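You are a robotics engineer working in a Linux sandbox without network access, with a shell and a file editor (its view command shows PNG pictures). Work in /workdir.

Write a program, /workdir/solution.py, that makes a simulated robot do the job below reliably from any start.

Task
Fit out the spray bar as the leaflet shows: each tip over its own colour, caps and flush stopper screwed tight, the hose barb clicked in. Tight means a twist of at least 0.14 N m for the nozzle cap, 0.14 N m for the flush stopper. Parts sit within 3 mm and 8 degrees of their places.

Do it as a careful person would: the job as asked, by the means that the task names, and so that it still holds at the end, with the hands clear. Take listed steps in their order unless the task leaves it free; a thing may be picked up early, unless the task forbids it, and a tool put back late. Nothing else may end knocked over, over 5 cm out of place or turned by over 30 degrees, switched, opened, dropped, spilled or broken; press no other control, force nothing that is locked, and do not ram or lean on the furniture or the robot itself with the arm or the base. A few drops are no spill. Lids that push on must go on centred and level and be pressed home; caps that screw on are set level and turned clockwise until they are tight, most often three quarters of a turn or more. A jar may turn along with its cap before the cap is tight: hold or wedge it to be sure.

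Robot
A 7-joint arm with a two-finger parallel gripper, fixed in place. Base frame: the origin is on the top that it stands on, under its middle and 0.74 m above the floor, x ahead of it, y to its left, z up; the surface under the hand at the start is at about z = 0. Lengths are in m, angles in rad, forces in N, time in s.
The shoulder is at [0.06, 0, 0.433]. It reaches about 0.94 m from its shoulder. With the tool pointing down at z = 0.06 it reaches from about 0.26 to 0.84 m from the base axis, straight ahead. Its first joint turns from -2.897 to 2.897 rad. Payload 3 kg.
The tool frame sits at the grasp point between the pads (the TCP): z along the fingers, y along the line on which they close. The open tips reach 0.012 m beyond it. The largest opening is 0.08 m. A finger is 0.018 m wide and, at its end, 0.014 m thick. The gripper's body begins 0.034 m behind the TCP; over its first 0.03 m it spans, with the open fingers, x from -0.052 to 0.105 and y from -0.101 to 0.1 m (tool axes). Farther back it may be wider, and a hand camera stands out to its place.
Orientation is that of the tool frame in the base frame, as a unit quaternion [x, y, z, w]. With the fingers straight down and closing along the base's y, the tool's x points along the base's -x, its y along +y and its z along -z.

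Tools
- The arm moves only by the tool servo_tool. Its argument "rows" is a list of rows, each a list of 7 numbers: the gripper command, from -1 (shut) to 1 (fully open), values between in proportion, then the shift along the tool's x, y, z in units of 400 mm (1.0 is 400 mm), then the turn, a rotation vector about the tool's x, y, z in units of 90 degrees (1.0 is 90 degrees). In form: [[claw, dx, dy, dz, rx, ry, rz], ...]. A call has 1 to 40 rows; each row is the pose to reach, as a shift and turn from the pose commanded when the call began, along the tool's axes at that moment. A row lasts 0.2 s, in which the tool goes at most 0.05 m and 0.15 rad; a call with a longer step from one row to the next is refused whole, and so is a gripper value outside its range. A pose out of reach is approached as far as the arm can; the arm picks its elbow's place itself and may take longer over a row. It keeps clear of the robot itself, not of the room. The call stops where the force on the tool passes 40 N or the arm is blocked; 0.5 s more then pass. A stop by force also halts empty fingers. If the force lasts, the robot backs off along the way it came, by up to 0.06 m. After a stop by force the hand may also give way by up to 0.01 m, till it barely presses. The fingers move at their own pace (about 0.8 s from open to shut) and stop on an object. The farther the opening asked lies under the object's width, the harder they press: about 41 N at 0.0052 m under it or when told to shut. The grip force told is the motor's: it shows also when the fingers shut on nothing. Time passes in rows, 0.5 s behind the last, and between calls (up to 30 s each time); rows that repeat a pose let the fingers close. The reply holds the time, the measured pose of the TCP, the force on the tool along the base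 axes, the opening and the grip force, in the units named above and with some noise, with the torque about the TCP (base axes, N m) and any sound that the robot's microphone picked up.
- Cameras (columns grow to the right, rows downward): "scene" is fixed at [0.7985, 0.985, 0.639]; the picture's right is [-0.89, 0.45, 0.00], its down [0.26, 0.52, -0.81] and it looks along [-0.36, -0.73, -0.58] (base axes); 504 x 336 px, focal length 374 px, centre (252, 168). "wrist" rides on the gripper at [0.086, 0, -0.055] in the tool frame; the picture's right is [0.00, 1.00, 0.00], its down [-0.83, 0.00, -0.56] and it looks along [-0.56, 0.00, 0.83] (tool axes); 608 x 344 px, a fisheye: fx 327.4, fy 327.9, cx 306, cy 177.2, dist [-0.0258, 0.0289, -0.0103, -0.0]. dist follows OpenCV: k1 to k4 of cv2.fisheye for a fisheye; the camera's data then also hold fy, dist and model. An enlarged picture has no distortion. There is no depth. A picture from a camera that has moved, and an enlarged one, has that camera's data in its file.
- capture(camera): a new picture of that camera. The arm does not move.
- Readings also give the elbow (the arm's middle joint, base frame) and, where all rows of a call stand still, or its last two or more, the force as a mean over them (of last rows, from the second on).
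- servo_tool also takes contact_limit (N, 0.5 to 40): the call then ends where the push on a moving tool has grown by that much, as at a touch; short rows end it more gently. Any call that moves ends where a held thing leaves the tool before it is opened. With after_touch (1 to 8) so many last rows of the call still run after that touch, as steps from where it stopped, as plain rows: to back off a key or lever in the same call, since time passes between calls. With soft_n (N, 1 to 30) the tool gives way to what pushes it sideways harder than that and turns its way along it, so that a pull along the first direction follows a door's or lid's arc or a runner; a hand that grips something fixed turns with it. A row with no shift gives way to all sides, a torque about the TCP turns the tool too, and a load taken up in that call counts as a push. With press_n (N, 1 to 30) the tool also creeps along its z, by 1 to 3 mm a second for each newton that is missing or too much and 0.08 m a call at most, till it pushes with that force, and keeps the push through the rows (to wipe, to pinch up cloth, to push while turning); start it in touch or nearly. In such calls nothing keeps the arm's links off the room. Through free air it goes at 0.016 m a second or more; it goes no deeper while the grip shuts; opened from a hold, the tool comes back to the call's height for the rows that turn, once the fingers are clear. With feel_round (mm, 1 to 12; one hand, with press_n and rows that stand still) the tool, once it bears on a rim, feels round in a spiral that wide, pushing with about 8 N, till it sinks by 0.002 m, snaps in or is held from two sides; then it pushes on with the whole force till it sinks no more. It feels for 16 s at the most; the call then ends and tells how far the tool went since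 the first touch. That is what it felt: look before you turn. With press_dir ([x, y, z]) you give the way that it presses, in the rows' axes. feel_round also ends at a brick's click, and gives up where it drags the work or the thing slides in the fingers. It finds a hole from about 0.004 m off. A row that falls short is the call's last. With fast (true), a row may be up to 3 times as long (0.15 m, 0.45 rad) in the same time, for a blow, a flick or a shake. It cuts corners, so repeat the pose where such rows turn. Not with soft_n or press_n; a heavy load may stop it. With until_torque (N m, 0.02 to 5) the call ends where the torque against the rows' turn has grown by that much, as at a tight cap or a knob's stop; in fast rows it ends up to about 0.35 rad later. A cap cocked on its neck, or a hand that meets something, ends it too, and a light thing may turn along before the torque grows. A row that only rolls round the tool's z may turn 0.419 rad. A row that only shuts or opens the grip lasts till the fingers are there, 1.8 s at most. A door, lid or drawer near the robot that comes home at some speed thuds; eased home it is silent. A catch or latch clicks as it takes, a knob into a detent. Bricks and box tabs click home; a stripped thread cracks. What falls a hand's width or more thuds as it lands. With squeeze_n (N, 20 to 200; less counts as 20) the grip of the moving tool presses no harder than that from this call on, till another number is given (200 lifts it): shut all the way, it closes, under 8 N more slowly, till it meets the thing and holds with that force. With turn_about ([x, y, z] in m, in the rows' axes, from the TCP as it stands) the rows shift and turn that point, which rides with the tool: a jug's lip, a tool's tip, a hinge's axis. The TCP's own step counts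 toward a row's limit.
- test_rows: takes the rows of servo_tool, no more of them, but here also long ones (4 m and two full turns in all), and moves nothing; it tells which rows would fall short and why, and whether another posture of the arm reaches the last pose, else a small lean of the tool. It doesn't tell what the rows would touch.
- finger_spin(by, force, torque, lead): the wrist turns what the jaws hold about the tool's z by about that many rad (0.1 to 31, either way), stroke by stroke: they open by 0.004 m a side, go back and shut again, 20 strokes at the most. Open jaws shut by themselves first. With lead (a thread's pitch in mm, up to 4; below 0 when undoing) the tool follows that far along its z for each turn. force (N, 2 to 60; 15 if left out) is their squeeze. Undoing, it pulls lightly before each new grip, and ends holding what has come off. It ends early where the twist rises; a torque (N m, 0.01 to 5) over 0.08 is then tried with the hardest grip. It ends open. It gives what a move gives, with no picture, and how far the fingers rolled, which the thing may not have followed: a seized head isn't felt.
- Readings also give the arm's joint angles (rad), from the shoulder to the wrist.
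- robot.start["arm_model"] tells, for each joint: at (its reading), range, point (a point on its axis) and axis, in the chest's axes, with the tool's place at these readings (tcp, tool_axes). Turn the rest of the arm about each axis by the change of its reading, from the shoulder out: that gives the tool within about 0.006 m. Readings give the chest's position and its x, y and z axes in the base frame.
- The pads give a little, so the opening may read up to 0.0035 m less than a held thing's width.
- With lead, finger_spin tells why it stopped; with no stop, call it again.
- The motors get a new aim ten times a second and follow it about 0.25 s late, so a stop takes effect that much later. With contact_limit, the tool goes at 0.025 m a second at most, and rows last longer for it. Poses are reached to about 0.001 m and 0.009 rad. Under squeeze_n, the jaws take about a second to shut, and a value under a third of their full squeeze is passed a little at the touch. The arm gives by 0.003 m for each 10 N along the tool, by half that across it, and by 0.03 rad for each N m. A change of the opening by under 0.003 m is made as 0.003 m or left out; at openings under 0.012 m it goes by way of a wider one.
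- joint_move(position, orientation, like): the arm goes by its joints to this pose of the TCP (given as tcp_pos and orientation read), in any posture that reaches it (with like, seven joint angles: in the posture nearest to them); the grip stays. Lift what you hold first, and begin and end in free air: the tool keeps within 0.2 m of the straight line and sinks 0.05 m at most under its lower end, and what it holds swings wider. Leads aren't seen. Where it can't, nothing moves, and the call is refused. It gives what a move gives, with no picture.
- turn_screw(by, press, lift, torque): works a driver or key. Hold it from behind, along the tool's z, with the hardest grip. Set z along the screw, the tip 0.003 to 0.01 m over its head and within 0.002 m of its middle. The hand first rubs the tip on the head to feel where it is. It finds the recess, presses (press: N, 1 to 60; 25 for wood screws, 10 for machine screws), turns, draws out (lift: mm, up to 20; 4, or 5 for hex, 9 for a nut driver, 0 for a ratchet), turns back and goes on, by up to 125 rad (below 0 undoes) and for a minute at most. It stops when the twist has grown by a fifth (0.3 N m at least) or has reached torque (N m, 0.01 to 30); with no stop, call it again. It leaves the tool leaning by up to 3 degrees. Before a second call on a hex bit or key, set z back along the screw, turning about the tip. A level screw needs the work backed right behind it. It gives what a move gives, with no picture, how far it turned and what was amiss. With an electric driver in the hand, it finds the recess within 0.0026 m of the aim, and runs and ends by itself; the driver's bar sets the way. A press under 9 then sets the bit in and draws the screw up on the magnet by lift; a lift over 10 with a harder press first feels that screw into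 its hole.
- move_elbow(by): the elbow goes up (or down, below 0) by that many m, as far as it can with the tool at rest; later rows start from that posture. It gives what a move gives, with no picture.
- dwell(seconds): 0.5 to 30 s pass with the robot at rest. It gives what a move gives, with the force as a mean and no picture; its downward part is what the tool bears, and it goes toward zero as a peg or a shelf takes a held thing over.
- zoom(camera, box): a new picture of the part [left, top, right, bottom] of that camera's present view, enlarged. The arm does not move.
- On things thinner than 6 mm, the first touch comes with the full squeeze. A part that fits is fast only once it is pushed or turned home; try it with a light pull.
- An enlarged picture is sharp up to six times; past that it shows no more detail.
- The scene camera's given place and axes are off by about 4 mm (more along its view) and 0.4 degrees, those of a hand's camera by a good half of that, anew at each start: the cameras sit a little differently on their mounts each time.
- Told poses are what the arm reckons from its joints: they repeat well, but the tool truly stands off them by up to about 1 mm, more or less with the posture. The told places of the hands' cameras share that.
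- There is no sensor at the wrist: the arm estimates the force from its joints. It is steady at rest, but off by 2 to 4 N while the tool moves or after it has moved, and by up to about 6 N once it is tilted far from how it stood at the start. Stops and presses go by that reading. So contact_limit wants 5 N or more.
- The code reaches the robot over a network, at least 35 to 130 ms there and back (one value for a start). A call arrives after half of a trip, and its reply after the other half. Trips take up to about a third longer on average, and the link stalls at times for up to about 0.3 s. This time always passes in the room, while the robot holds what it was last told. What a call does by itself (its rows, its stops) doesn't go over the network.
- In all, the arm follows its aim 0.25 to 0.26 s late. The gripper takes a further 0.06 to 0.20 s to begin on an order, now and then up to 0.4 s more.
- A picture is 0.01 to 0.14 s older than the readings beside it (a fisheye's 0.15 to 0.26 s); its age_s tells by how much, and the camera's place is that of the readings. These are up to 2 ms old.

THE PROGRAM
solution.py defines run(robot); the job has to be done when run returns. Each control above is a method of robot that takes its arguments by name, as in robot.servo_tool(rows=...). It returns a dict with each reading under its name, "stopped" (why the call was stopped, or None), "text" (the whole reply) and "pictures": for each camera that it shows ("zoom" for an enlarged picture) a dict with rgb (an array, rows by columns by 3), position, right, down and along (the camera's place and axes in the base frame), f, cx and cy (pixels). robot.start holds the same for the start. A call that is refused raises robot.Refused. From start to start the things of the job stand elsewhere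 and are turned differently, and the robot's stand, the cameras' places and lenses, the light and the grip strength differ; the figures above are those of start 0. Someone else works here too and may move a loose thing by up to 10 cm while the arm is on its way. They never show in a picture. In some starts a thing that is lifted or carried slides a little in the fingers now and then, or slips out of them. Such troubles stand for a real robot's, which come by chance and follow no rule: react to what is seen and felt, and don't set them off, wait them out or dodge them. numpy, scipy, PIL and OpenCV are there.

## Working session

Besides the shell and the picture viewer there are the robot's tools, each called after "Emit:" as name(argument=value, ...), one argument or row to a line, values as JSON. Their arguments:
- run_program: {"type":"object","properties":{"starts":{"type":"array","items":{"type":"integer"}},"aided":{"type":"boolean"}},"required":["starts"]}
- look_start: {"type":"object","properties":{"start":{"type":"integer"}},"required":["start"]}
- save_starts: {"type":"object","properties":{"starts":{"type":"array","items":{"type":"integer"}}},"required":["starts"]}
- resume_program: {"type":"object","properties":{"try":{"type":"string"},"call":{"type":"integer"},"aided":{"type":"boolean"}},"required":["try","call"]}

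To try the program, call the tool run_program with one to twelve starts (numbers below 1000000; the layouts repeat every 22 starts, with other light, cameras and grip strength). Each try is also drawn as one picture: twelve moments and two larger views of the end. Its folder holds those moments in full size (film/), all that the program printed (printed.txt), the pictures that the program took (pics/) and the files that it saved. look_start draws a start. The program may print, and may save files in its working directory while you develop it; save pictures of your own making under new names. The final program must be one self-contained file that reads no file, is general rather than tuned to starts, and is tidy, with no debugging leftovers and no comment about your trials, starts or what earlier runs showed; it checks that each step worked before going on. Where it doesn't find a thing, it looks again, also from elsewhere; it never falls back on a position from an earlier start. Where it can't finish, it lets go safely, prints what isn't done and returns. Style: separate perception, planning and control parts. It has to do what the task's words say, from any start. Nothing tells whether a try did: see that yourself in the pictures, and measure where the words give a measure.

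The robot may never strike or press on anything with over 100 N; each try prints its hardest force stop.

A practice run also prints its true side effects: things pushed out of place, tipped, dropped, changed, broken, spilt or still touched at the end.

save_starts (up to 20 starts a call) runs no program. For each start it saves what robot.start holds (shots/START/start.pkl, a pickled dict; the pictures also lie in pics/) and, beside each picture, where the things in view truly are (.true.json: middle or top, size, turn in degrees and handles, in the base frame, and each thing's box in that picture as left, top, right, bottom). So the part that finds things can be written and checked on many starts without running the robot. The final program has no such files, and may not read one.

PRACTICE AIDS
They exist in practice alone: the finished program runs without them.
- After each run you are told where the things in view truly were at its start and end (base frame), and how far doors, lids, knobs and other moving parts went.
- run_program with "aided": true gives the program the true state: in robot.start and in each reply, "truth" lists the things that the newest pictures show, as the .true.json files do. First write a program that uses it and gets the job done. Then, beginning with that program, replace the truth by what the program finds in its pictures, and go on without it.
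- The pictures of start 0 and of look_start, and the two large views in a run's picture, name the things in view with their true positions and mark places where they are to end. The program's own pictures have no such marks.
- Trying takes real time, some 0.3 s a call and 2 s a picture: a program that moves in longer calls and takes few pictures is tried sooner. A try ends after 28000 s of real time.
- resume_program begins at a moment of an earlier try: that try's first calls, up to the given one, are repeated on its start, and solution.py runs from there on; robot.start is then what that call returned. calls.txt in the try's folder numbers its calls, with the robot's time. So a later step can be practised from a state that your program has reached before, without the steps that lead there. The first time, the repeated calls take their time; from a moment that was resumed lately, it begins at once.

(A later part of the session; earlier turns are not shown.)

```bash
cd /workdir && cat src/a_head.py src/b_shapes.py src/e_kin.py
```

```text
"""Fit out the spray bar: strainers, seals, tips, caps, hose barb, flush stopper.

The file has four parts: shapes (what the parts and the hand look like), perception
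(finding things in pictures), planning (postures, grasps and free paths) and control
(moving the arm and doing the steps of the leaflet).
"""
import collections
import contextlib
import itertools
import time
from dataclasses import dataclass
from functools import cached_property

import cv2
import numpy as np
from scipy import ndimage
from scipy.optimize import least_squares
from scipy.sparse.csgraph import dijkstra
from scipy.spatial import ConvexHull, cKDTree
from scipy.spatial.transform import Rotation

MM = 0.001
UP = np.array([0.0, 0.0, 1.0])


def unit(v):
    v = np.asarray(v, float)
    return v / np.maximum(np.linalg.norm(v, axis=-1, keepdims=True), 1e-12)


def turn(rotvec):
    return Rotation.from_rotvec(rotvec).as_matrix()


def rotvec_of(matrix):
    return Rotation.from_matrix(matrix).as_rotvec()


def wrap(angle):
    return (angle + np.pi) % (2 * np.pi) - np.pi


def heading(v):
    return float(np.arctan2(v[1], v[0]))


def flat(angle):
    return np.array([np.cos(angle), np.sin(angle), 0.0])


def angle_between(a, b):
    return float(np.arccos(np.clip(unit(a) @ unit(b), -1, 1)))


@dataclass(frozen=True, eq=False)
class Pose:
    """A rigid frame: place p and axes R (as columns)."""
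    p: np.ndarray
    R: np.ndarray

    def __matmul__(self, other):
        return Pose(self.p + self.R @ other.p, self.R @ other.R)

    def inverse(self):
        return Pose(-self.R.T @ self.p, self.R.T)

    def apply(self, points):
        return np.asarray(points, float) @ self.R.T + self.p

    def local(self, points):
        return (np.asarray(points, float) - self.p) @ self.R

    def shifted(self, shift):
        return Pose(self.p + np.asarray(shift, float), self.R)

    def turned(self, rotvec, about=None):
        about = self.p if about is None else about
        spin = turn(rotvec)
        return Pose(about + spin @ (self.p - about), spin @ self.R)

    def towards(self, other, share):
        spin = turn(share * rotvec_of(other.R @ self.R.T))
        return Pose(self.p + share * (other.p - self.p), spin @ self.R)

    def gap_to(self, other):
        return (float(np.linalg.norm(other.p - self.p)),
                float(np.linalg.norm(rotvec_of(other.R @ self.R.T))))

    @property
    def axis(self):
        return self.R[:, 2]


def line(start, goal, pace):
    """Poses that lead straight to the goal in steps of at most pace."""
    distance, angle = start.gap_to(goal)
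    count = int(max(distance / pace, angle / 0.12)) + 1
    return [start.towards(goal, k / count) for k in range(1, count + 1)]


def tool_axes(yaw, pitch=0.0):
    """Fingers down. yaw leads from the camera to the fingers; pitch > 0 lowers the camera."""
    return turn(yaw * UP) @ turn([0.0, -pitch, 0.0]) @ np.diag([-1.0, 1.0, -1.0])


def tool_pose(reading):
    return Pose(np.array(reading["tcp_pos"]), Rotation.from_quat(reading["orientation"]).as_matrix())


# ---------------------------------------------------------------------------- shapes

class Piece:
    """A convex lump of one colour; corners are given in mm."""

    def __init__(self, corners, paint):
        hull = ConvexHull(np.asarray(corners, float) * MM)
        self.points = hull.points[hull.vertices]
        self.planes = np.unique(np.round(hull.equations, 6), axis=0)
        self.paint = paint

    def entry(self, origin, rays):
        """How far along each ray the piece begins; infinite where the ray misses it."""
        slope = rays @ self.planes[:, :3].T
        far = -(self.planes[:, :3] @ origin + self.planes[:, 3]) / np.where(slope == 0, 1e-12, slope)
        enter = np.where(slope < 0, far, 0).max(1)
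        leave = np.where(slope >= 0, far, np.inf).min(1)
        return np.where(enter < leave, enter, np.inf)


def skin(piece, step):
    """Points all over a piece's surface, about a step apart."""
    dots = [piece.points]
    for triangle in piece.points[ConvexHull(piece.points).simplices]:
        n = int(np.ceil(2 * np.linalg.norm(triangle - np.roll(triangle, 1, 0), axis=1).max() / step))
        dots.append(np.array([(i, j, n - i - j) for i in range(n + 1) for j in range(n + 1 - i)]) @ triangle / n)
    dots = np.vstack(dots)
    tree, wanted = cKDTree(dots), np.ones(len(dots), bool)
    for k, dot in enumerate(dots):
        if wanted[k]:
            wanted[[near for near in tree.query_ball_point(dot, 0.8 * step) if near > k and near >= len(piece.points)]] = False
    return dots[wanted]


def ring(radius, height, count=40):
    angle = np.arange(count) * 2 * np.pi / count
    return np.stack([radius * np.cos(angle), radius * np.sin(angle), np.full(count, height)], 1)


def lathe(paint, *profile):
    return Piece(np.vstack([ring(radius, height) for radius, height in profile]), paint)


def corners(x, y, z):
    return np.array([[a, b, c] for a in x for b in y for c in z], float)


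def slab(paint, x, y, z, rounding):
    inner = corners(*[(low + rounding, high - rounding) for low, high in (x, y, z)])
    ball = rounding * unit([p for p in corners(*[(-1, 0, 1)] * 3) if p.any()])
    return Piece((inner[:, None] + ball).reshape(-1, 3), paint)


@dataclass(frozen=True)
class Hold:
    """Where the pads may take a part to fit it (mm, along its axis from its lower end)."""
    span: tuple              # the stretch that the pads touch
    width: float
    lowest: float            # the fingers stay above this place
    across: tuple = None     # the line on which the pads close and its leeway (degrees); None: any


@dataclass(frozen=True, eq=False)
class Kind:
    """A sort of part. Its frame lies in its lower end, with z along its axis."""
    name: str
    paint: str
    pieces: tuple
    rests: tuple             # tilt and spin (degrees) in which it lies still
    holds: tuple
    heights: tuple           # of its lower end over the table (mm): where the port begins to guide it, set on, home
    winged: bool = False

    @cached_property
    def points(self):
        return np.vstack([piece.points for piece in self.pieces])

    @cached_property
    def skin(self):
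        return np.vstack([skin(piece, 1.5 * MM) for piece in self.pieces])

    @cached_property
    def centre(self):
        return UP * self.points[:, 2].max() / 2

    @cached_property
    def size(self):
        return float(np.linalg.norm(self.points - self.centre, axis=1).max())

    def rest_axes(self, rest):
        tilt, spin = np.radians(rest)
        return turn([tilt, 0, 0]) @ turn(spin * UP)

    def resting(self, place, R):
        """The pose with these axes whose middle is over the place and whose lowest point is level with it."""
        middle = R @ self.centre
        return Pose(np.asarray(place) - [middle[0], middle[1], (self.points @ R[2]).min()], R)


def tip_kind(paint):
    return Kind(f"{paint} tip", paint,
                (lathe(paint, (8.5, 0), (8.5, 2.2)), lathe(paint, (6.2, 2.2), (6.2, 13.8), (5.1, 15)),
                 lathe(None, (3.2, 14.9), (3.2, 15.1))),
                ((0, 0), (101, 0), (180, 0)), (Hold((7, 13.8), 12.4, lowest=5.5),), (85, 82, 82))


STRAINER = Kind("strainer", "blue",
                (lathe("blue", (3.9, 0), (5.6, 1.7), (5.6, 3.2)), lathe(None, (5.75, 3.2), (5.75, 22.2)),
                 lathe("blue", (8.45, 22.2), (8.45, 25.1)), lathe("blue", (4, 25.1), (4, 32), (3.2, 33)),
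                 lathe(None, (2.8, 32.9), (2.8, 33.1))),
                ((0, 0), (82, 0)), (Hold((26, 32), 8, lowest=25.8), Hold((22.2, 25.1), 17, lowest=20)), (70, 54, 54))
SEAL = Kind("seal", "black", (lathe("black", (8.5, 0), (8.5, 2.9)),), ((0, 0),), (Hold((0, 2.9), 17, lowest=-1.9),), (85.8, 79, 79))
TIPS = {paint: tip_kind(paint) for paint in ("yellow", "purple", "green", "orange")}
CAP = Kind("cap", "red",
           (lathe("red", (14.9, 0), (14.9, 19.2), (14.1, 20)), slab("red", (-21.8, 21.8), (-2.5, 2.5), (3, 19), 1.2)),
           ((0, 0), (180, 0), (90, 37), (90, 0), (90, -37)),
           (Hold((7, 19), 30, lowest=6, across=(90, 40)), Hold((7, 18), 43.6, lowest=6, across=(0, 16))), (74.5, 72, 68), winged=True)
BARB = Kind("hose barb", "white",
            (lathe("white", (4, 0), (5, 1), (5, 14)), lathe("white", (8.5, 13.8), (9, 14.3), (9, 23.2), (8.1, 24)),
             lathe("white", (4.3, 24), (4.3, 29)),
             *(lathe("white", (5.4, z), (4.25, z + 17 / 3)) for z in 29 + 17 / 3 * np.arange(3))),
            ((90, 0), (0, 0)), (Hold((14.5, 23), 18, lowest=9), Hold((29, 41), 10.5, lowest=25)), (58.5, 49, 48))
STOPPER = Kind("flush stopper", "brass",
               (lathe("brass", (5, 0), (5.85, 0.9), (5.85, 9)), lathe("brass", (10, 9), (10, 13)),
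                slab("brass", (-15, 15), (-3, 3), (13, 28), 2)),
               ((114, 0), (0, 0)), (Hold((15, 26), 30, lowest=8, across=(0, 0)),), (61, 59, 53), winged=True)
KINDS = (STRAINER, SEAL, *TIPS.values(), CAP, BARB, STOPPER)

# How the upright hand takes a part to drive it home (mm): the TCP's height over its lower end, and the opening.
UPRIGHT_HOLDS = {CAP: (18, 56), STOPPER: (27, 44), BARB: (38, 26)}
PITCH = 2 * MM


@dataclass(eq=False)
class Thing:
    kind: Kind
    pose: Pose
    match: float = 1.0       # how well the pictures bore it out, from 0 to 1

    @property
    def middle(self):
        return self.pose.apply(self.kind.centre)

    @property
    def floor(self):
        return float(self.pose.apply(self.kind.points)[:, 2].min())

    @property
    def standing(self):
        return self.pose.axis[2] > 0.9

    @property
    def perched(self):
        """Whether it sits on a peg or a port, with free air round its lower end."""
        return self.floor > 0.009

    @property
    def solids(self):
        return [(piece, self.pose) for piece in self.kind.pieces]


@dataclass(frozen=True)
class Port:
    """An opening on top of the bar (mm): its place along the bar, its rim's height, its bore."""
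    name: str
    along: float
    top: float
    bore: float


NOZZLES = (Port("first nozzle", -90, 76, 6), Port("middle nozzle", 0, 76, 6), Port("third nozzle", 90, 76, 6))
FLUSH, INLET = Port("FLUSH", -168, 62, 6.1), Port("IN", 168, 62, 5)
PORTS = (FLUSH, *NOZZLES, INLET)
CHAMFER = 0.6
KNOB = np.array([0, 31.5, 32.5]) * MM


def rod(axis, middle, radius, ends):
    """A round lump that lies along one of the frame's axes."""
    points = np.vstack([ring(radius * 1.02, end, 12) @ turn(np.pi / 12 * UP) for end in ends])
    return Piece(np.roll(points, axis + 1, axis=1) + middle, None)


def block(x, y, z):
    return Piece(corners(x, y, z), None)


# The bar's frame lies on the table under the middle nozzle, x towards IN, y towards the knobs.
BAR = ([rod(0, (0, 0, 32.5), 11, (-195, 195))]
       + [rod(0, (0, 0, 32.5), 12.5, ends) for ends in ((-203, -190), (190, 203))]
       + [block((p.along - 14, p.along + 14), (-16, 16), (16.5, 52)) for p in NOZZLES]
       + [block((p.along - 13, p.along + 13), (-15.5, 15.5), (17.5, 49)) for p in (FLUSH, INLET)]
       + [rod(2, (p.along, 0, 0), 11.5, (48, p.top)) for p in PORTS]
       + [rod(1, (p.along, 0, 32.5), radius, ends) for p in NOZZLES for radius, ends in ((7.5, (15, 26)), (12.5, (25, 38)))]
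       + [block((x - 9, x + 9), (-17.5, 17.5), (0, 49)) for x in (-130, 130)]
       + [block((x - 9, x + 9), (-36, 36), (0, 6)) for x in (-130, 130)])

PLATE = 5 * MM
SHOULDER = 15.2 * MM         # of the pegs that the seals lie on


@dataclass(frozen=True)
class Rack:
    """A plate with pegs and sockets, screwed to the table square to the bar (mm, in the bar's axes)."""
    place: tuple
    size: tuple
    studs: tuple             # x, y, radius and height of each, from the plate's middle

    @cached_property
    def pieces(self):
        """The plate is drawn a little low, since the fingers may go right down to it."""
        return (block(*((-side / 2, side / 2) for side in self.size), (0, PLATE / MM - 1.3)),
                *(rod(2, (x, y, 0), radius, (PLATE / MM, top)) for x, y, radius, top in self.studs))


RACKS = (Rack((320, -10), (140, 110), tuple((x, *stud) for x in (-50, 0, 50) for stud in ((31, 5.5, 15), (31, 3.6, 20), (-30, 9.1, 16)))),
         Rack((-334.5, -49.5), (175, 49), tuple((x, 0, *stud) for x in (-67.5, -22.5, 22.5, 67.5) for stud in ((5.8, 11), (3.6, 16)))),
         Rack((0, -115), (102, 46), ((-26, 0, 9.2, 13), (26, 0, 8.4, 19))))

# The leaflet's frame lies under the middle of its lower edge, y towards the reader.
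LEAFLET_WIDTH, LEAFLET_SLOPE = 0.42, np.array([0, -0.187, 0.265])
LEAFLET = Piece(np.vstack([corners((-212, 212), (2, -195), (0,)), corners((-212, 212), (-185, -195), (267,))]), None)

# What stands behind the leaflet is not looked at, so the arm stays out of there. In the bar's frame.
BEYOND = (block((-900, 900), (-900, -360), (0, 200)), block((-900, 900), (-900, -560), (0, 1200)))

# One finger in the tool's axes, from its pad's face outwards.
FINGER = Piece(np.vstack([corners((-9.2, 9.2), (0, 14), (10, -5)), corners((-6.5, 6.5), (0, 13.5), (12.5,)),
                          corners((-10.5, 10.5), (3, 26.5), (-24, -40))]), None)
# Three straight edges of a finger's dark pad, by their ends: at the tip, on the outside and at the rear.
PAD_EDGES = np.array([[(7.08, 2.5, 11.11), (7.08, 7, 11.11)], [(8.75, 9.45, 6), (8.75, 9.45, -3.5)], [(-8.92, 6, -5.22), (-8.92, 1.5, -5.22)]]) * MM
HAND = (block((-20, 20), (-102, 101), (-60, -34)), block((-31, 31), (-102, 101), (-108, -60)),
        block((-52, -29), (-17, 17), (-81, -45)),
        Piece([(x, y, z) for x, z in ((96, -47), (109, -67), (72, -63), (85, -83), (30, -86), (30, -98)) for y in (-13, 13)], None))


def fingers(tool, gap):
    return [(FINGER, tool @ Pose(R @ [0, gap / 2, 0], R)) for R in (np.eye(3), np.diag([-1.0, -1.0, 1.0]))]


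# The robot's stand in the base frame, and the berth that the hand has to give its body.
STAND = [(piece, Pose(np.zeros(3), np.eye(3))) for piece in (
    block((-200, 157), (-137, 227), (64, 107)), rod(2, (0, 0, 0), 125, (0, 240)),
    rod(2, (60, 0, 0), 70, (240, 500)), rod(2, (-150, 170, 0), 40, (100, 1200)))]
BERTH = (rod(2, (60, 0, 0), 98, (100, 500)), Pose(np.zeros(3), np.eye(3)))


# ---------------------------------------------------------------------------- planning

def stacked(poses):
    return np.array([pose.p for pose in poses]), np.array([pose.R for pose in poses])


class Kinematics:
    """Forward and inverse kinematics, for many postures at once."""

    def __init__(self, start):
        model = start["arm_model"]
        chest = Pose(np.array(start["chest position"]), np.array(start["chest axes"]).T)
        self.at = np.array(model["at"])
        self.low, self.high = np.array(model["range"]).T
        self.points = chest.apply(model["point"])
        self.axes = unit(np.array(model["axis"]) @ chest.R.T)
        self.tool = chest @ Pose(np.array(model["tcp"]), Rotation.from_matrix(np.transpose(model["tool_axes"])).as_matrix())
        self.skew = np.array([np.cross(np.eye(3), a) for a in self.axes])

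    def forward(self, q):
        """Tool places, tool axes, and a point on and the way of each joint's axis."""
        q = np.atleast_2d(q) - self.at
        n = len(q)
        R, t = np.tile(np.eye(3), (n, 1, 1)), np.zeros((n, 3))
        points, axes = np.empty((n, 7, 3)), np.empty((n, 7, 3))
        for j, K in enumerate(self.skew):
            points[:, j], axes[:, j] = R @ self.points[j] + t, R @ self.axes[j]
            a = q[:, j, None, None]
            R = R @ (np.eye(3) + np.sin(a) * K + (1 - np.cos(a)) * (K @ K))
            t = points[:, j] - R @ self.points[j]
        return R @ self.tool.p + t, R @ self.tool.R, points, axes

    def inverse(self, poses, seed=None, free=lambda q: True):
        """Postures for the poses, near the seed or with the elbow as high as is free, and which of them hold."""
        p, R = stacked(poses)
        if seed is not None:
            return self._solve(p, R, np.broadcast_to(seed, (len(p), 7)))
        q, strain = np.zeros((len(p), 7)), np.full(len(p), np.inf)
        for swivel, flip in ((0, 0), (0, 2.4), (0, -2.4), (0.8, 0), (-0.8, 0)):
            left = np.flatnonzero(strain > 0.4)
            if len(left):
                found, ok = self._solve(p[left], R[left], self._guess(p[left], R[left], swivel, flip))
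                better = ok & free(found) & (self.strain(found) < strain[left])
                q[left[better]], strain[left[better]] = found[better], self.strain(found[better])
        return q, strain < np.inf

    def errors(self, postures, offsets):
        """For each posture, the motion from the told pose of the tool to its true one, given the joints' errors."""
        told, true = (map(Pose, *self.forward(np.add(postures, extra))[:2]) for extra in (0, offsets))
        return [b @ a.inverse() for a, b in zip(told, true)]

    def strain(self, q):
        """How near the postures come to the joints' stops, or to a sideways elbow."""
        slack = np.minimum(q - self.low, self.high - q)
        return np.sum(np.maximum(0, 1 - slack / 0.3) ** 2, axis=-1) + 0.3 * q[..., 2] ** 2

    def _solve(self, p, R, q):
        low, high = self.low + 0.06, self.high - 0.06
        q = np.clip(q, low, high)
        rest = q.copy()
        for step in range(60):
            tp, tR, points, axes = self.forward(q)
            error = np.hstack([p - tp, 0.3 * rotvec_of(R @ tR.transpose(0, 2, 1))])
            size = np.linalg.norm(error, axis=1)
            if step == 59 or (step > 8 and size.max() < 1e-4):
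                break
            J = np.concatenate([np.cross(axes, tp[:, None] - points), 0.3 * axes], 2).transpose(0, 2, 1)
            error *= np.minimum(1, 0.1 / np.maximum(size, 1e-9))[:, None]
            pull = np.zeros_like(q)
            if step < 40:
                pull[:, 2] = 0.3 * (rest[:, 2] - q[:, 2])
                pull += 0.5 * (np.clip(q, low + 0.15, high - 0.15) - q)
            free = np.ones_like(q)
            for _ in range(2):
                Jf = J * free[:, None]
                gain = Jf.transpose(0, 2, 1) @ np.linalg.inv(Jf @ Jf.transpose(0, 2, 1) + 1e-4 * np.eye(6))
                move = pull * free + (gain @ (error[..., None] - Jf @ pull[..., None]))[..., 0]
                free = free * ~(((q <= low) & (move < 0)) | ((q >= high) & (move > 0)))
            q = np.clip(q + np.clip(move, -0.4, 0.4), low, high)
        return q, size < 5e-4

    def _guess(self, p, R, swivel, flip):
        """Rough postures for the poses, with the elbow swung aside by swivel and the wrist turned over by flip."""
        wrist = p - 0.207 * R[:, :, 2] - self.points[0]
        swing = np.arctan2(wrist[:, 1], wrist[:, 0])
        out = np.clip((np.hypot(wrist[:, 0], wrist[:, 1]) - 0.25) / 0.5, 0, 1)
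        yaw = np.arctan2(-R[:, 1, 0], -R[:, 0, 0])
        middle = (self.low[6] + self.high[6]) / 2
        bend = 0.1 if flip else 0.4 + 0.6 * out
        return np.stack(np.broadcast_arrays(swing - 0.7 * swivel, 0.4 if flip else 1.3 * out - 0.2, swivel, 2.85 - 1.9 * out,
                                            flip - 0.5 * swivel, bend, middle + wrap(swing - yaw - flip - middle)), 1)
```

```bash
cd /workdir && cat src/c_see.py
```

```text
# ---------------------------------------------------------------------------- perception

# Colours are judged against the table's: hue (degrees, from red over yellow) and its leeway.
HUES = {"red": (15, 27), "orange": (55, 13), "brass": (80, 13), "yellow": (80, 13),
        "green": (180, 35), "blue": (243, 24), "purple": (292, 22)}


def soft(x):
    return np.clip(0.5 + 0.5 * x, 0, 1)


def tones(rgb):
    """Redness, yellowness and lightness of each pixel, as logarithms."""
    r, g, b = cv2.split(np.log(cv2.GaussianBlur(rgb.astype(np.float32), (0, 0), 0.8) + 12))
    return cv2.merge([r - g, (r + g) / 2 - b, (r + g + b) / 3])


def sample(image, pixels):
    """The image's values at the pixels; zero outside it."""
    grid = np.asarray(pixels, np.float32).reshape(-1, 2)
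    rows = np.resize(grid, (len(grid) // 1000 + 1, 1000, 2)) if len(grid) else np.zeros((1, 1, 2), np.float32)
    values = cv2.remap(image, rows, None, cv2.INTER_LINEAR)
    return values.reshape(-1, *image.shape[2:])[:len(grid)].reshape(*np.shape(pixels)[:-1], *image.shape[2:])


class Eye:
    """The hand's camera: where it sits on the tool, and how it sees the table's colour."""

    def __init__(self, start):
        picture = start["pictures"]["wrist"]
        axes = Rotation.from_matrix(np.array([picture[k] for k in ("right", "down", "along")]).T).as_matrix()
        self.told = tool_pose(start).inverse() @ Pose(np.array(picture["position"]), axes)
        self.mount = self.told
        self.f, self.centre = picture["f"], np.array([picture["cx"], picture["cy"]])
        self.frame = np.array(picture["rgb"].shape[1::-1])
        self.table = np.array([0.07, 0.22, 4.9], np.float32)

    def learn_table(self, views):
        """Of the colours that fill much of the pictures, the table's is the yellowest."""
        values = np.vstack([tones(view.rgb)[::4, ::4].reshape(-1, 3) for view in views])
        values = values[values[:, 2] > 3.9]
        tries = values[::len(values) // 400 + 1]
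        alike = np.linalg.norm(values[None, :, :2] - tries[:, None, :2], axis=2) < 0.035
        shares = alike.mean(axis=1)
        chosen = alike[np.argmax(np.where(shares >= min(0.06, shares.max()), tries[:, 1], -np.inf))]
        for _ in range(4):
            self.table = np.median(values[chosen], axis=0)
            chosen = np.linalg.norm(values[:, :2] - self.table[:2], axis=1) < 0.045

    def box(self, tool, target, half):
        """The part of the picture that shows the target and what lies within half of it."""
        way = (tool @ self.mount).local(target)
        middle = self.centre + self.f * angle_between(way, UP) * unit(way[:2])
        size = np.clip(self.f * np.arctan(half / np.linalg.norm(way)), 40, self.frame[1] / 2)
        middle = np.clip(middle, size, self.frame - size)
        return [float(v) for v in (*(middle - size), *(middle + size))]


class View:
    """An enlarged picture from the hand, with the tool's pose and opening when it was taken."""

    def __init__(self, picture, tool, gap, eye):
        self.rgb, self.f = np.asarray(picture["rgb"]), picture["f"]
        self.centre = np.array([picture["cx"], picture["cy"]])
        self.frame = np.array(self.rgb.shape[1::-1])
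        self.tool, self.gap, self.eye = tool, gap, eye
        self._evidence = {}

    @property
    def camera(self):
        return self.tool @ self.eye.mount

    def project(self, points):
        local = self.camera.local(points)
        return local[..., :2] / np.maximum(local[..., 2:], 0.01) * self.f + self.centre

    def rays(self, pixels):
        way = (np.asarray(pixels, float) - self.centre) / self.f
        return unit(np.concatenate([way, np.ones_like(way[..., :1])], -1) @ self.camera.R.T)

    def on_level(self, pixels, height):
        rays, origin = self.rays(pixels), self.camera.p
        return origin + rays * (height - origin[2]) / np.minimum(rays[..., 2:], -0.05)

    def scale(self, point):
        """Pixels for each metre at that point."""
        return self.f / max(self.camera.local(point)[2], 0.02)

    def holds(self, pixels, margin=0):
        return np.all((pixels >= margin) & (pixels < self.frame - 1 - margin), axis=-1)

    @property
    def fingers(self):
        return fingers(self.tool, self.gap)

    def cover(self, solids, grow=0):
        """The pixels that the solids take up, grown by so many pixels."""
        mask = np.zeros(self.rgb.shape[:2], np.uint8)
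        for piece, pose in solids:
            points = pose.apply(piece.points)
            depth = self.camera.local(points)[:, 2] - 0.02
            front, back = points[depth > 0], points[depth <= 0]
            share = depth[depth > 0, None] / (depth[depth > 0, None] - depth[depth <= 0])
            cuts = front[:, None] + share[..., None] * (back - front[:, None])
            if len(front):
                pixels = self.project(np.vstack([front, cuts.reshape(-1, 3)]))
                cv2.fillConvexPoly(mask, cv2.convexHull(np.round(pixels).astype(np.int32)), 1)
        return cv2.dilate(mask, np.ones((2 * int(grow) + 1,) * 2, np.uint8)) > 0

    @cached_property
    def tone(self):
        return tones(self.rgb) - self.eye.table

    @cached_property
    def backdrop(self):
        """The lightness of what lies round each pixel, within some 4 cm."""
        width = int(np.clip(9 * self.frame[0] / (0.07 * self.scale(self.on_level(self.frame / 2, 0))), 12, 150))
        small = cv2.resize(self.tone[..., 2], (width, width), interpolation=cv2.INTER_AREA)
        return cv2.resize(ndimage.percentile_filter(small, 60, size=9, mode="reflect"), tuple(self.frame))

    def evidence(self, paint):
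        """How much each pixel looks like that paint, from 0 to 1."""
        if paint not in self._evidence:
            self._evidence[paint] = self._judge(paint).astype(np.float32)
        return self._evidence[paint]

    def _judge(self, paint):
        red, yellow, light = cv2.split(self.tone)
        if paint in HUES:
            hue, leeway = np.radians(HUES[paint])
            off = np.abs(wrap(np.arctan2(yellow + 0.1, red + 0.04) - hue))
            return soft((np.hypot(red + 0.04, yellow + 0.1) - 0.38) / 0.1) * soft((leeway - off) / 0.08)
        if paint == "table":
            return soft((0.075 - np.hypot(red, yellow - 0.05 * np.minimum(light, 0))) / 0.03) * soft((light + 1.1) / 0.1)
        if paint == "paper":
            return soft((0.05 - np.hypot(red + 0.04, yellow + 0.14)) / 0.02) * soft((light + 0.4) / 0.1)
        grey = soft((0.12 - np.hypot(red + 0.07, (yellow + 0.18) / 2)) / 0.03)
        if paint == "white":
            lift = light - self.backdrop
            return grey * soft((-0.085 - yellow) / 0.03) * soft((yellow + 0.205) / 0.04 + lift / 0.2)
        if paint == "black":
            return grey * soft((self.backdrop - light - 0.45) / 0.15)
        return grey * soft((-0.65 - light) / 0.15)


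def outline(view, thing, others):
    """Points on the part of a thing's outline that shows, with their pixels and outward normals."""
    step, origin = 0.7 * MM * view.scale(thing.middle), view.camera.p
    found = []
    for piece in (p for p in thing.kind.pieces if p.paint):
        points = thing.pose.apply(piece.points)
        pixels = view.project(points)
        order = cv2.convexHull(pixels.astype(np.float32), returnPoints=False)[:, 0]
        order = np.append(order, order[0])
        sides = np.diff(pixels[order], axis=0)
        run = np.append(0, np.cumsum(np.linalg.norm(sides, axis=1)))
        at = np.arange(step / 2, run[-1], max(step, 1.5))
        along = unit(sides[np.searchsorted(run, at) - 1])
        points = np.stack([np.interp(at, run, c) for c in points[order].T], 1)
        found.append((points, np.stack([along[:, 1], -along[:, 0]], 1), np.full(len(at), id(piece))))
    points, normals, owner = (np.concatenate(column) for column in zip(*found))
    pixels, depth = view.project(points), np.linalg.norm(points - origin, axis=1)
    outside, inside = view.rays(pixels + 0.4 * step * normals), view.rays(pixels - 0.4 * step * normals)
    shown = view.holds(pixels, 6)
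    for piece, pose in thing.solids + list(others):
        entry = piece.entry(pose.local(origin), outside @ pose.R)
        limit = np.inf if piece.paint == thing.kind.paint else depth
        shown &= (entry >= limit) | (owner == id(piece))
    for piece, pose in view.fingers:
        for rays in (outside, inside):
            shown &= np.isinf(piece.entry(pose.local(origin), rays @ pose.R))
    return points[shown], pixels[shown], normals[shown]


def find_edges(view, paint, pixels, normals, reach):
    """How far outward of each pixel the paint ends, within reach, and how clear that edge is."""
    width = 3
    steps = np.arange(-int(reach) - 2 * width, int(reach) + 2 * width + 1)
    lines = pixels[:, None] + steps[:, None] * normals[:, None]
    tone = sample(view.tone, lines)
    profile = -tone[..., 2] / 0.6 if paint in ("black", "bore") else sample(view.evidence(paint), lines)
    drop = ndimage.correlate1d(profile, np.r_[np.ones(width), 0, -np.ones(width)] / width, axis=1)
    drop = np.where(view.holds(lines, width + 1), drop, 0)[:, 2 * width:-2 * width]
    near = np.exp(-0.5 * (steps[2 * width:-2 * width] / max(reach, 1)) ** 2)
    rows, best = np.arange(len(pixels)), np.argmax(drop * near, axis=1)
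    colour = sample(view.rgb.astype(np.float32), lines)
    change = np.linalg.norm(ndimage.gaussian_filter1d(colour, 0.8, axis=1, order=1), axis=2)
    window = best[:, None] + 2 * width + np.arange(-width, width + 1)
    peak = window[rows, np.argmax(change[rows[:, None], window] * np.hanning(2 * width + 7)[3:-3], axis=1)]
    a, b, c = (change[rows, peak + k] for k in (-1, 0, 1))
    shift = np.clip(0.5 * (a - c) / np.minimum(a - 2 * b + c, -1e-6), -0.5, 0.5)
    return steps[peak] + shift, soft((drop[rows, best] - 0.3) / 0.15)


def edge_terms(view, thing, others, span):
    """For each outline point: how it follows the thing's motion, how far off its edge is, and how clear."""
    points, pixels, normals = outline(view, thing, others)
    if len(points) < 12:
        return np.zeros((1, 7)), np.zeros(1), np.zeros(1), np.ones(1)
    scale = view.scale(thing.middle)
    offsets, clear = find_edges(view, thing.kind.paint, pixels, normals, max(span * scale, 2))
    local = view.camera.local(points)
    slope = np.column_stack([normals, -np.sum(normals * local[:, :2], 1) / local[:, 2]]) @ view.camera.R.T
    J = np.column_stack([slope, np.cross(points - thing.middle, slope), np.ones(len(points))])
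    return J, offsets * local[:, 2] / view.f, clear, np.full(len(points), 1 / scale)


def fit(views, thing, spread, axes=np.eye(3), others=(), reach=3 * MM):
    """Moves a thing till its outline lies on the pictures' edges.

    spread tells how far its middle (m) and its turn (rad) may be off, along and about the axes.
    """
    kind, pose, match = thing.kind, thing.pose, 0.0
    stiffness = np.diag(np.append(1 / np.square(spread), (0.06 * MM) ** -2))
    stiffness[:3, :3], stiffness[3:6, 3:6] = (axes @ s @ axes.T for s in (stiffness[:3, :3], stiffness[3:6, 3:6]))
    for span in np.geomspace(reach, 0.4 * MM, 7):
        now = Thing(kind, pose)
        terms = [edge_terms(view, now, others, span) for view in views]
        J, offsets, clear, pixel = (np.concatenate(column) for column in zip(*terms))
        drift = np.concatenate([now.middle - thing.middle, rotvec_of(pose.R @ thing.pose.R.T), [0]])
        move, tolerance = np.zeros(7), np.maximum(max(span / 3, 0.25 * MM), 0.8 * pixel)
        for _ in range(5):
            weight = clear / (1 + ((offsets - J @ move) / tolerance) ** 2) ** 2 / tolerance ** 2
            move = np.linalg.solve(J.T @ (J * weight[:, None]) + stiffness, J.T @ (weight * offsets) - stiffness @ drift)
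        pose = pose.turned(move[3:6], now.middle).shifted(move[:3])
        match = float(np.mean(clear * (np.abs(offsets - J @ move) < np.maximum(0.4 * MM, 1.2 * pixel))))
    return Thing(kind, pose, match)


def search(view, kind, poses, reach, hidden=None):
    """The one of the poses that, slid level by up to reach, covers the kind's paint best."""
    middle = poses[0].apply(kind.centre)
    zoom = min(1.0, 1.6 / MM / view.scale(middle))
    half, slide = (int(np.ceil(zoom * view.scale(middle) * 1.2 * d)) for d in (kind.size + 3 * MM, reach))
    corner = zoom * view.project(middle) - half
    warp = np.column_stack([zoom * np.eye(2), slide - corner])
    evidence = view.evidence(kind.paint)
    if kind is SEAL:
        evidence = np.maximum(evidence, small_holes(evidence > 0.5, (6 * MM * view.scale(middle)) ** 2 * np.pi))
    seen = ~view.cover(view.fingers) if hidden is None else ~(hidden | view.cover(view.fingers))
    vote = cv2.warpAffine(cv2.GaussianBlur((2 * evidence - 1) * seen, (0, 0), 0.4 / zoom), warp, (2 * (half + slide) + 1,) * 2)
    best = (-np.inf,)
    for pose in poses:
        mask = np.zeros((2 * half + 1,) * 2, np.uint8)
        for piece in sorted(kind.pieces, key=lambda p: -np.linalg.norm(pose.apply(p.points.mean(0)) - view.camera.p)):
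            pixels = zoom * view.project(pose.apply(piece.points)) - corner
            cv2.fillConvexPoly(mask, cv2.convexHull(np.round(16 * pixels).astype(np.int32)), int(bool(piece.paint)), shift=4)
        _, score, _, at = cv2.minMaxLoc(cv2.matchTemplate(vote, mask.astype(np.float32), cv2.TM_CCORR))
        best = max(best, (score, pose, mask, at), key=lambda b: b[0])
    _, pose, mask, (u, v) = best
    patch = vote[v:v + 2 * half + 1, u:u + 2 * half + 1]
    near = cv2.dilate(mask, np.ones((2 * int(3 * MM * zoom * view.scale(middle)) + 1,) * 2, np.uint8)) > 0
    both, inside = np.sum((patch > 0) & (mask > 0)), mask > 0
    either = both + np.sum((patch < 0) & inside) + np.sum((patch > 0) & near & ~inside) + 0.3 * np.sum((patch == 0) & inside)
    old = pose.apply(kind.centre)
    new = view.on_level(view.project(old) + (np.array([u, v]) - slide) / zoom, old[2])
    return Thing(kind, pose.shifted(new - old), both / max(either, 1))


def small_holes(mask, area):
    _, labels, stats, _ = cv2.connectedComponentsWithStats((~mask).astype(np.uint8), connectivity=4)
    return ((stats[:, cv2.CC_STAT_AREA] < area)[labels] & ~mask).astype(np.float32)


def resting_poses(kind, rest, place):
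    sweep = 360 if rest[0] % 180 else 180 if kind.winged else 1
    return [kind.resting(place, turn(yaw * UP) @ kind.rest_axes(rest)) for yaw in np.radians(np.arange(0, sweep, 12))]
```

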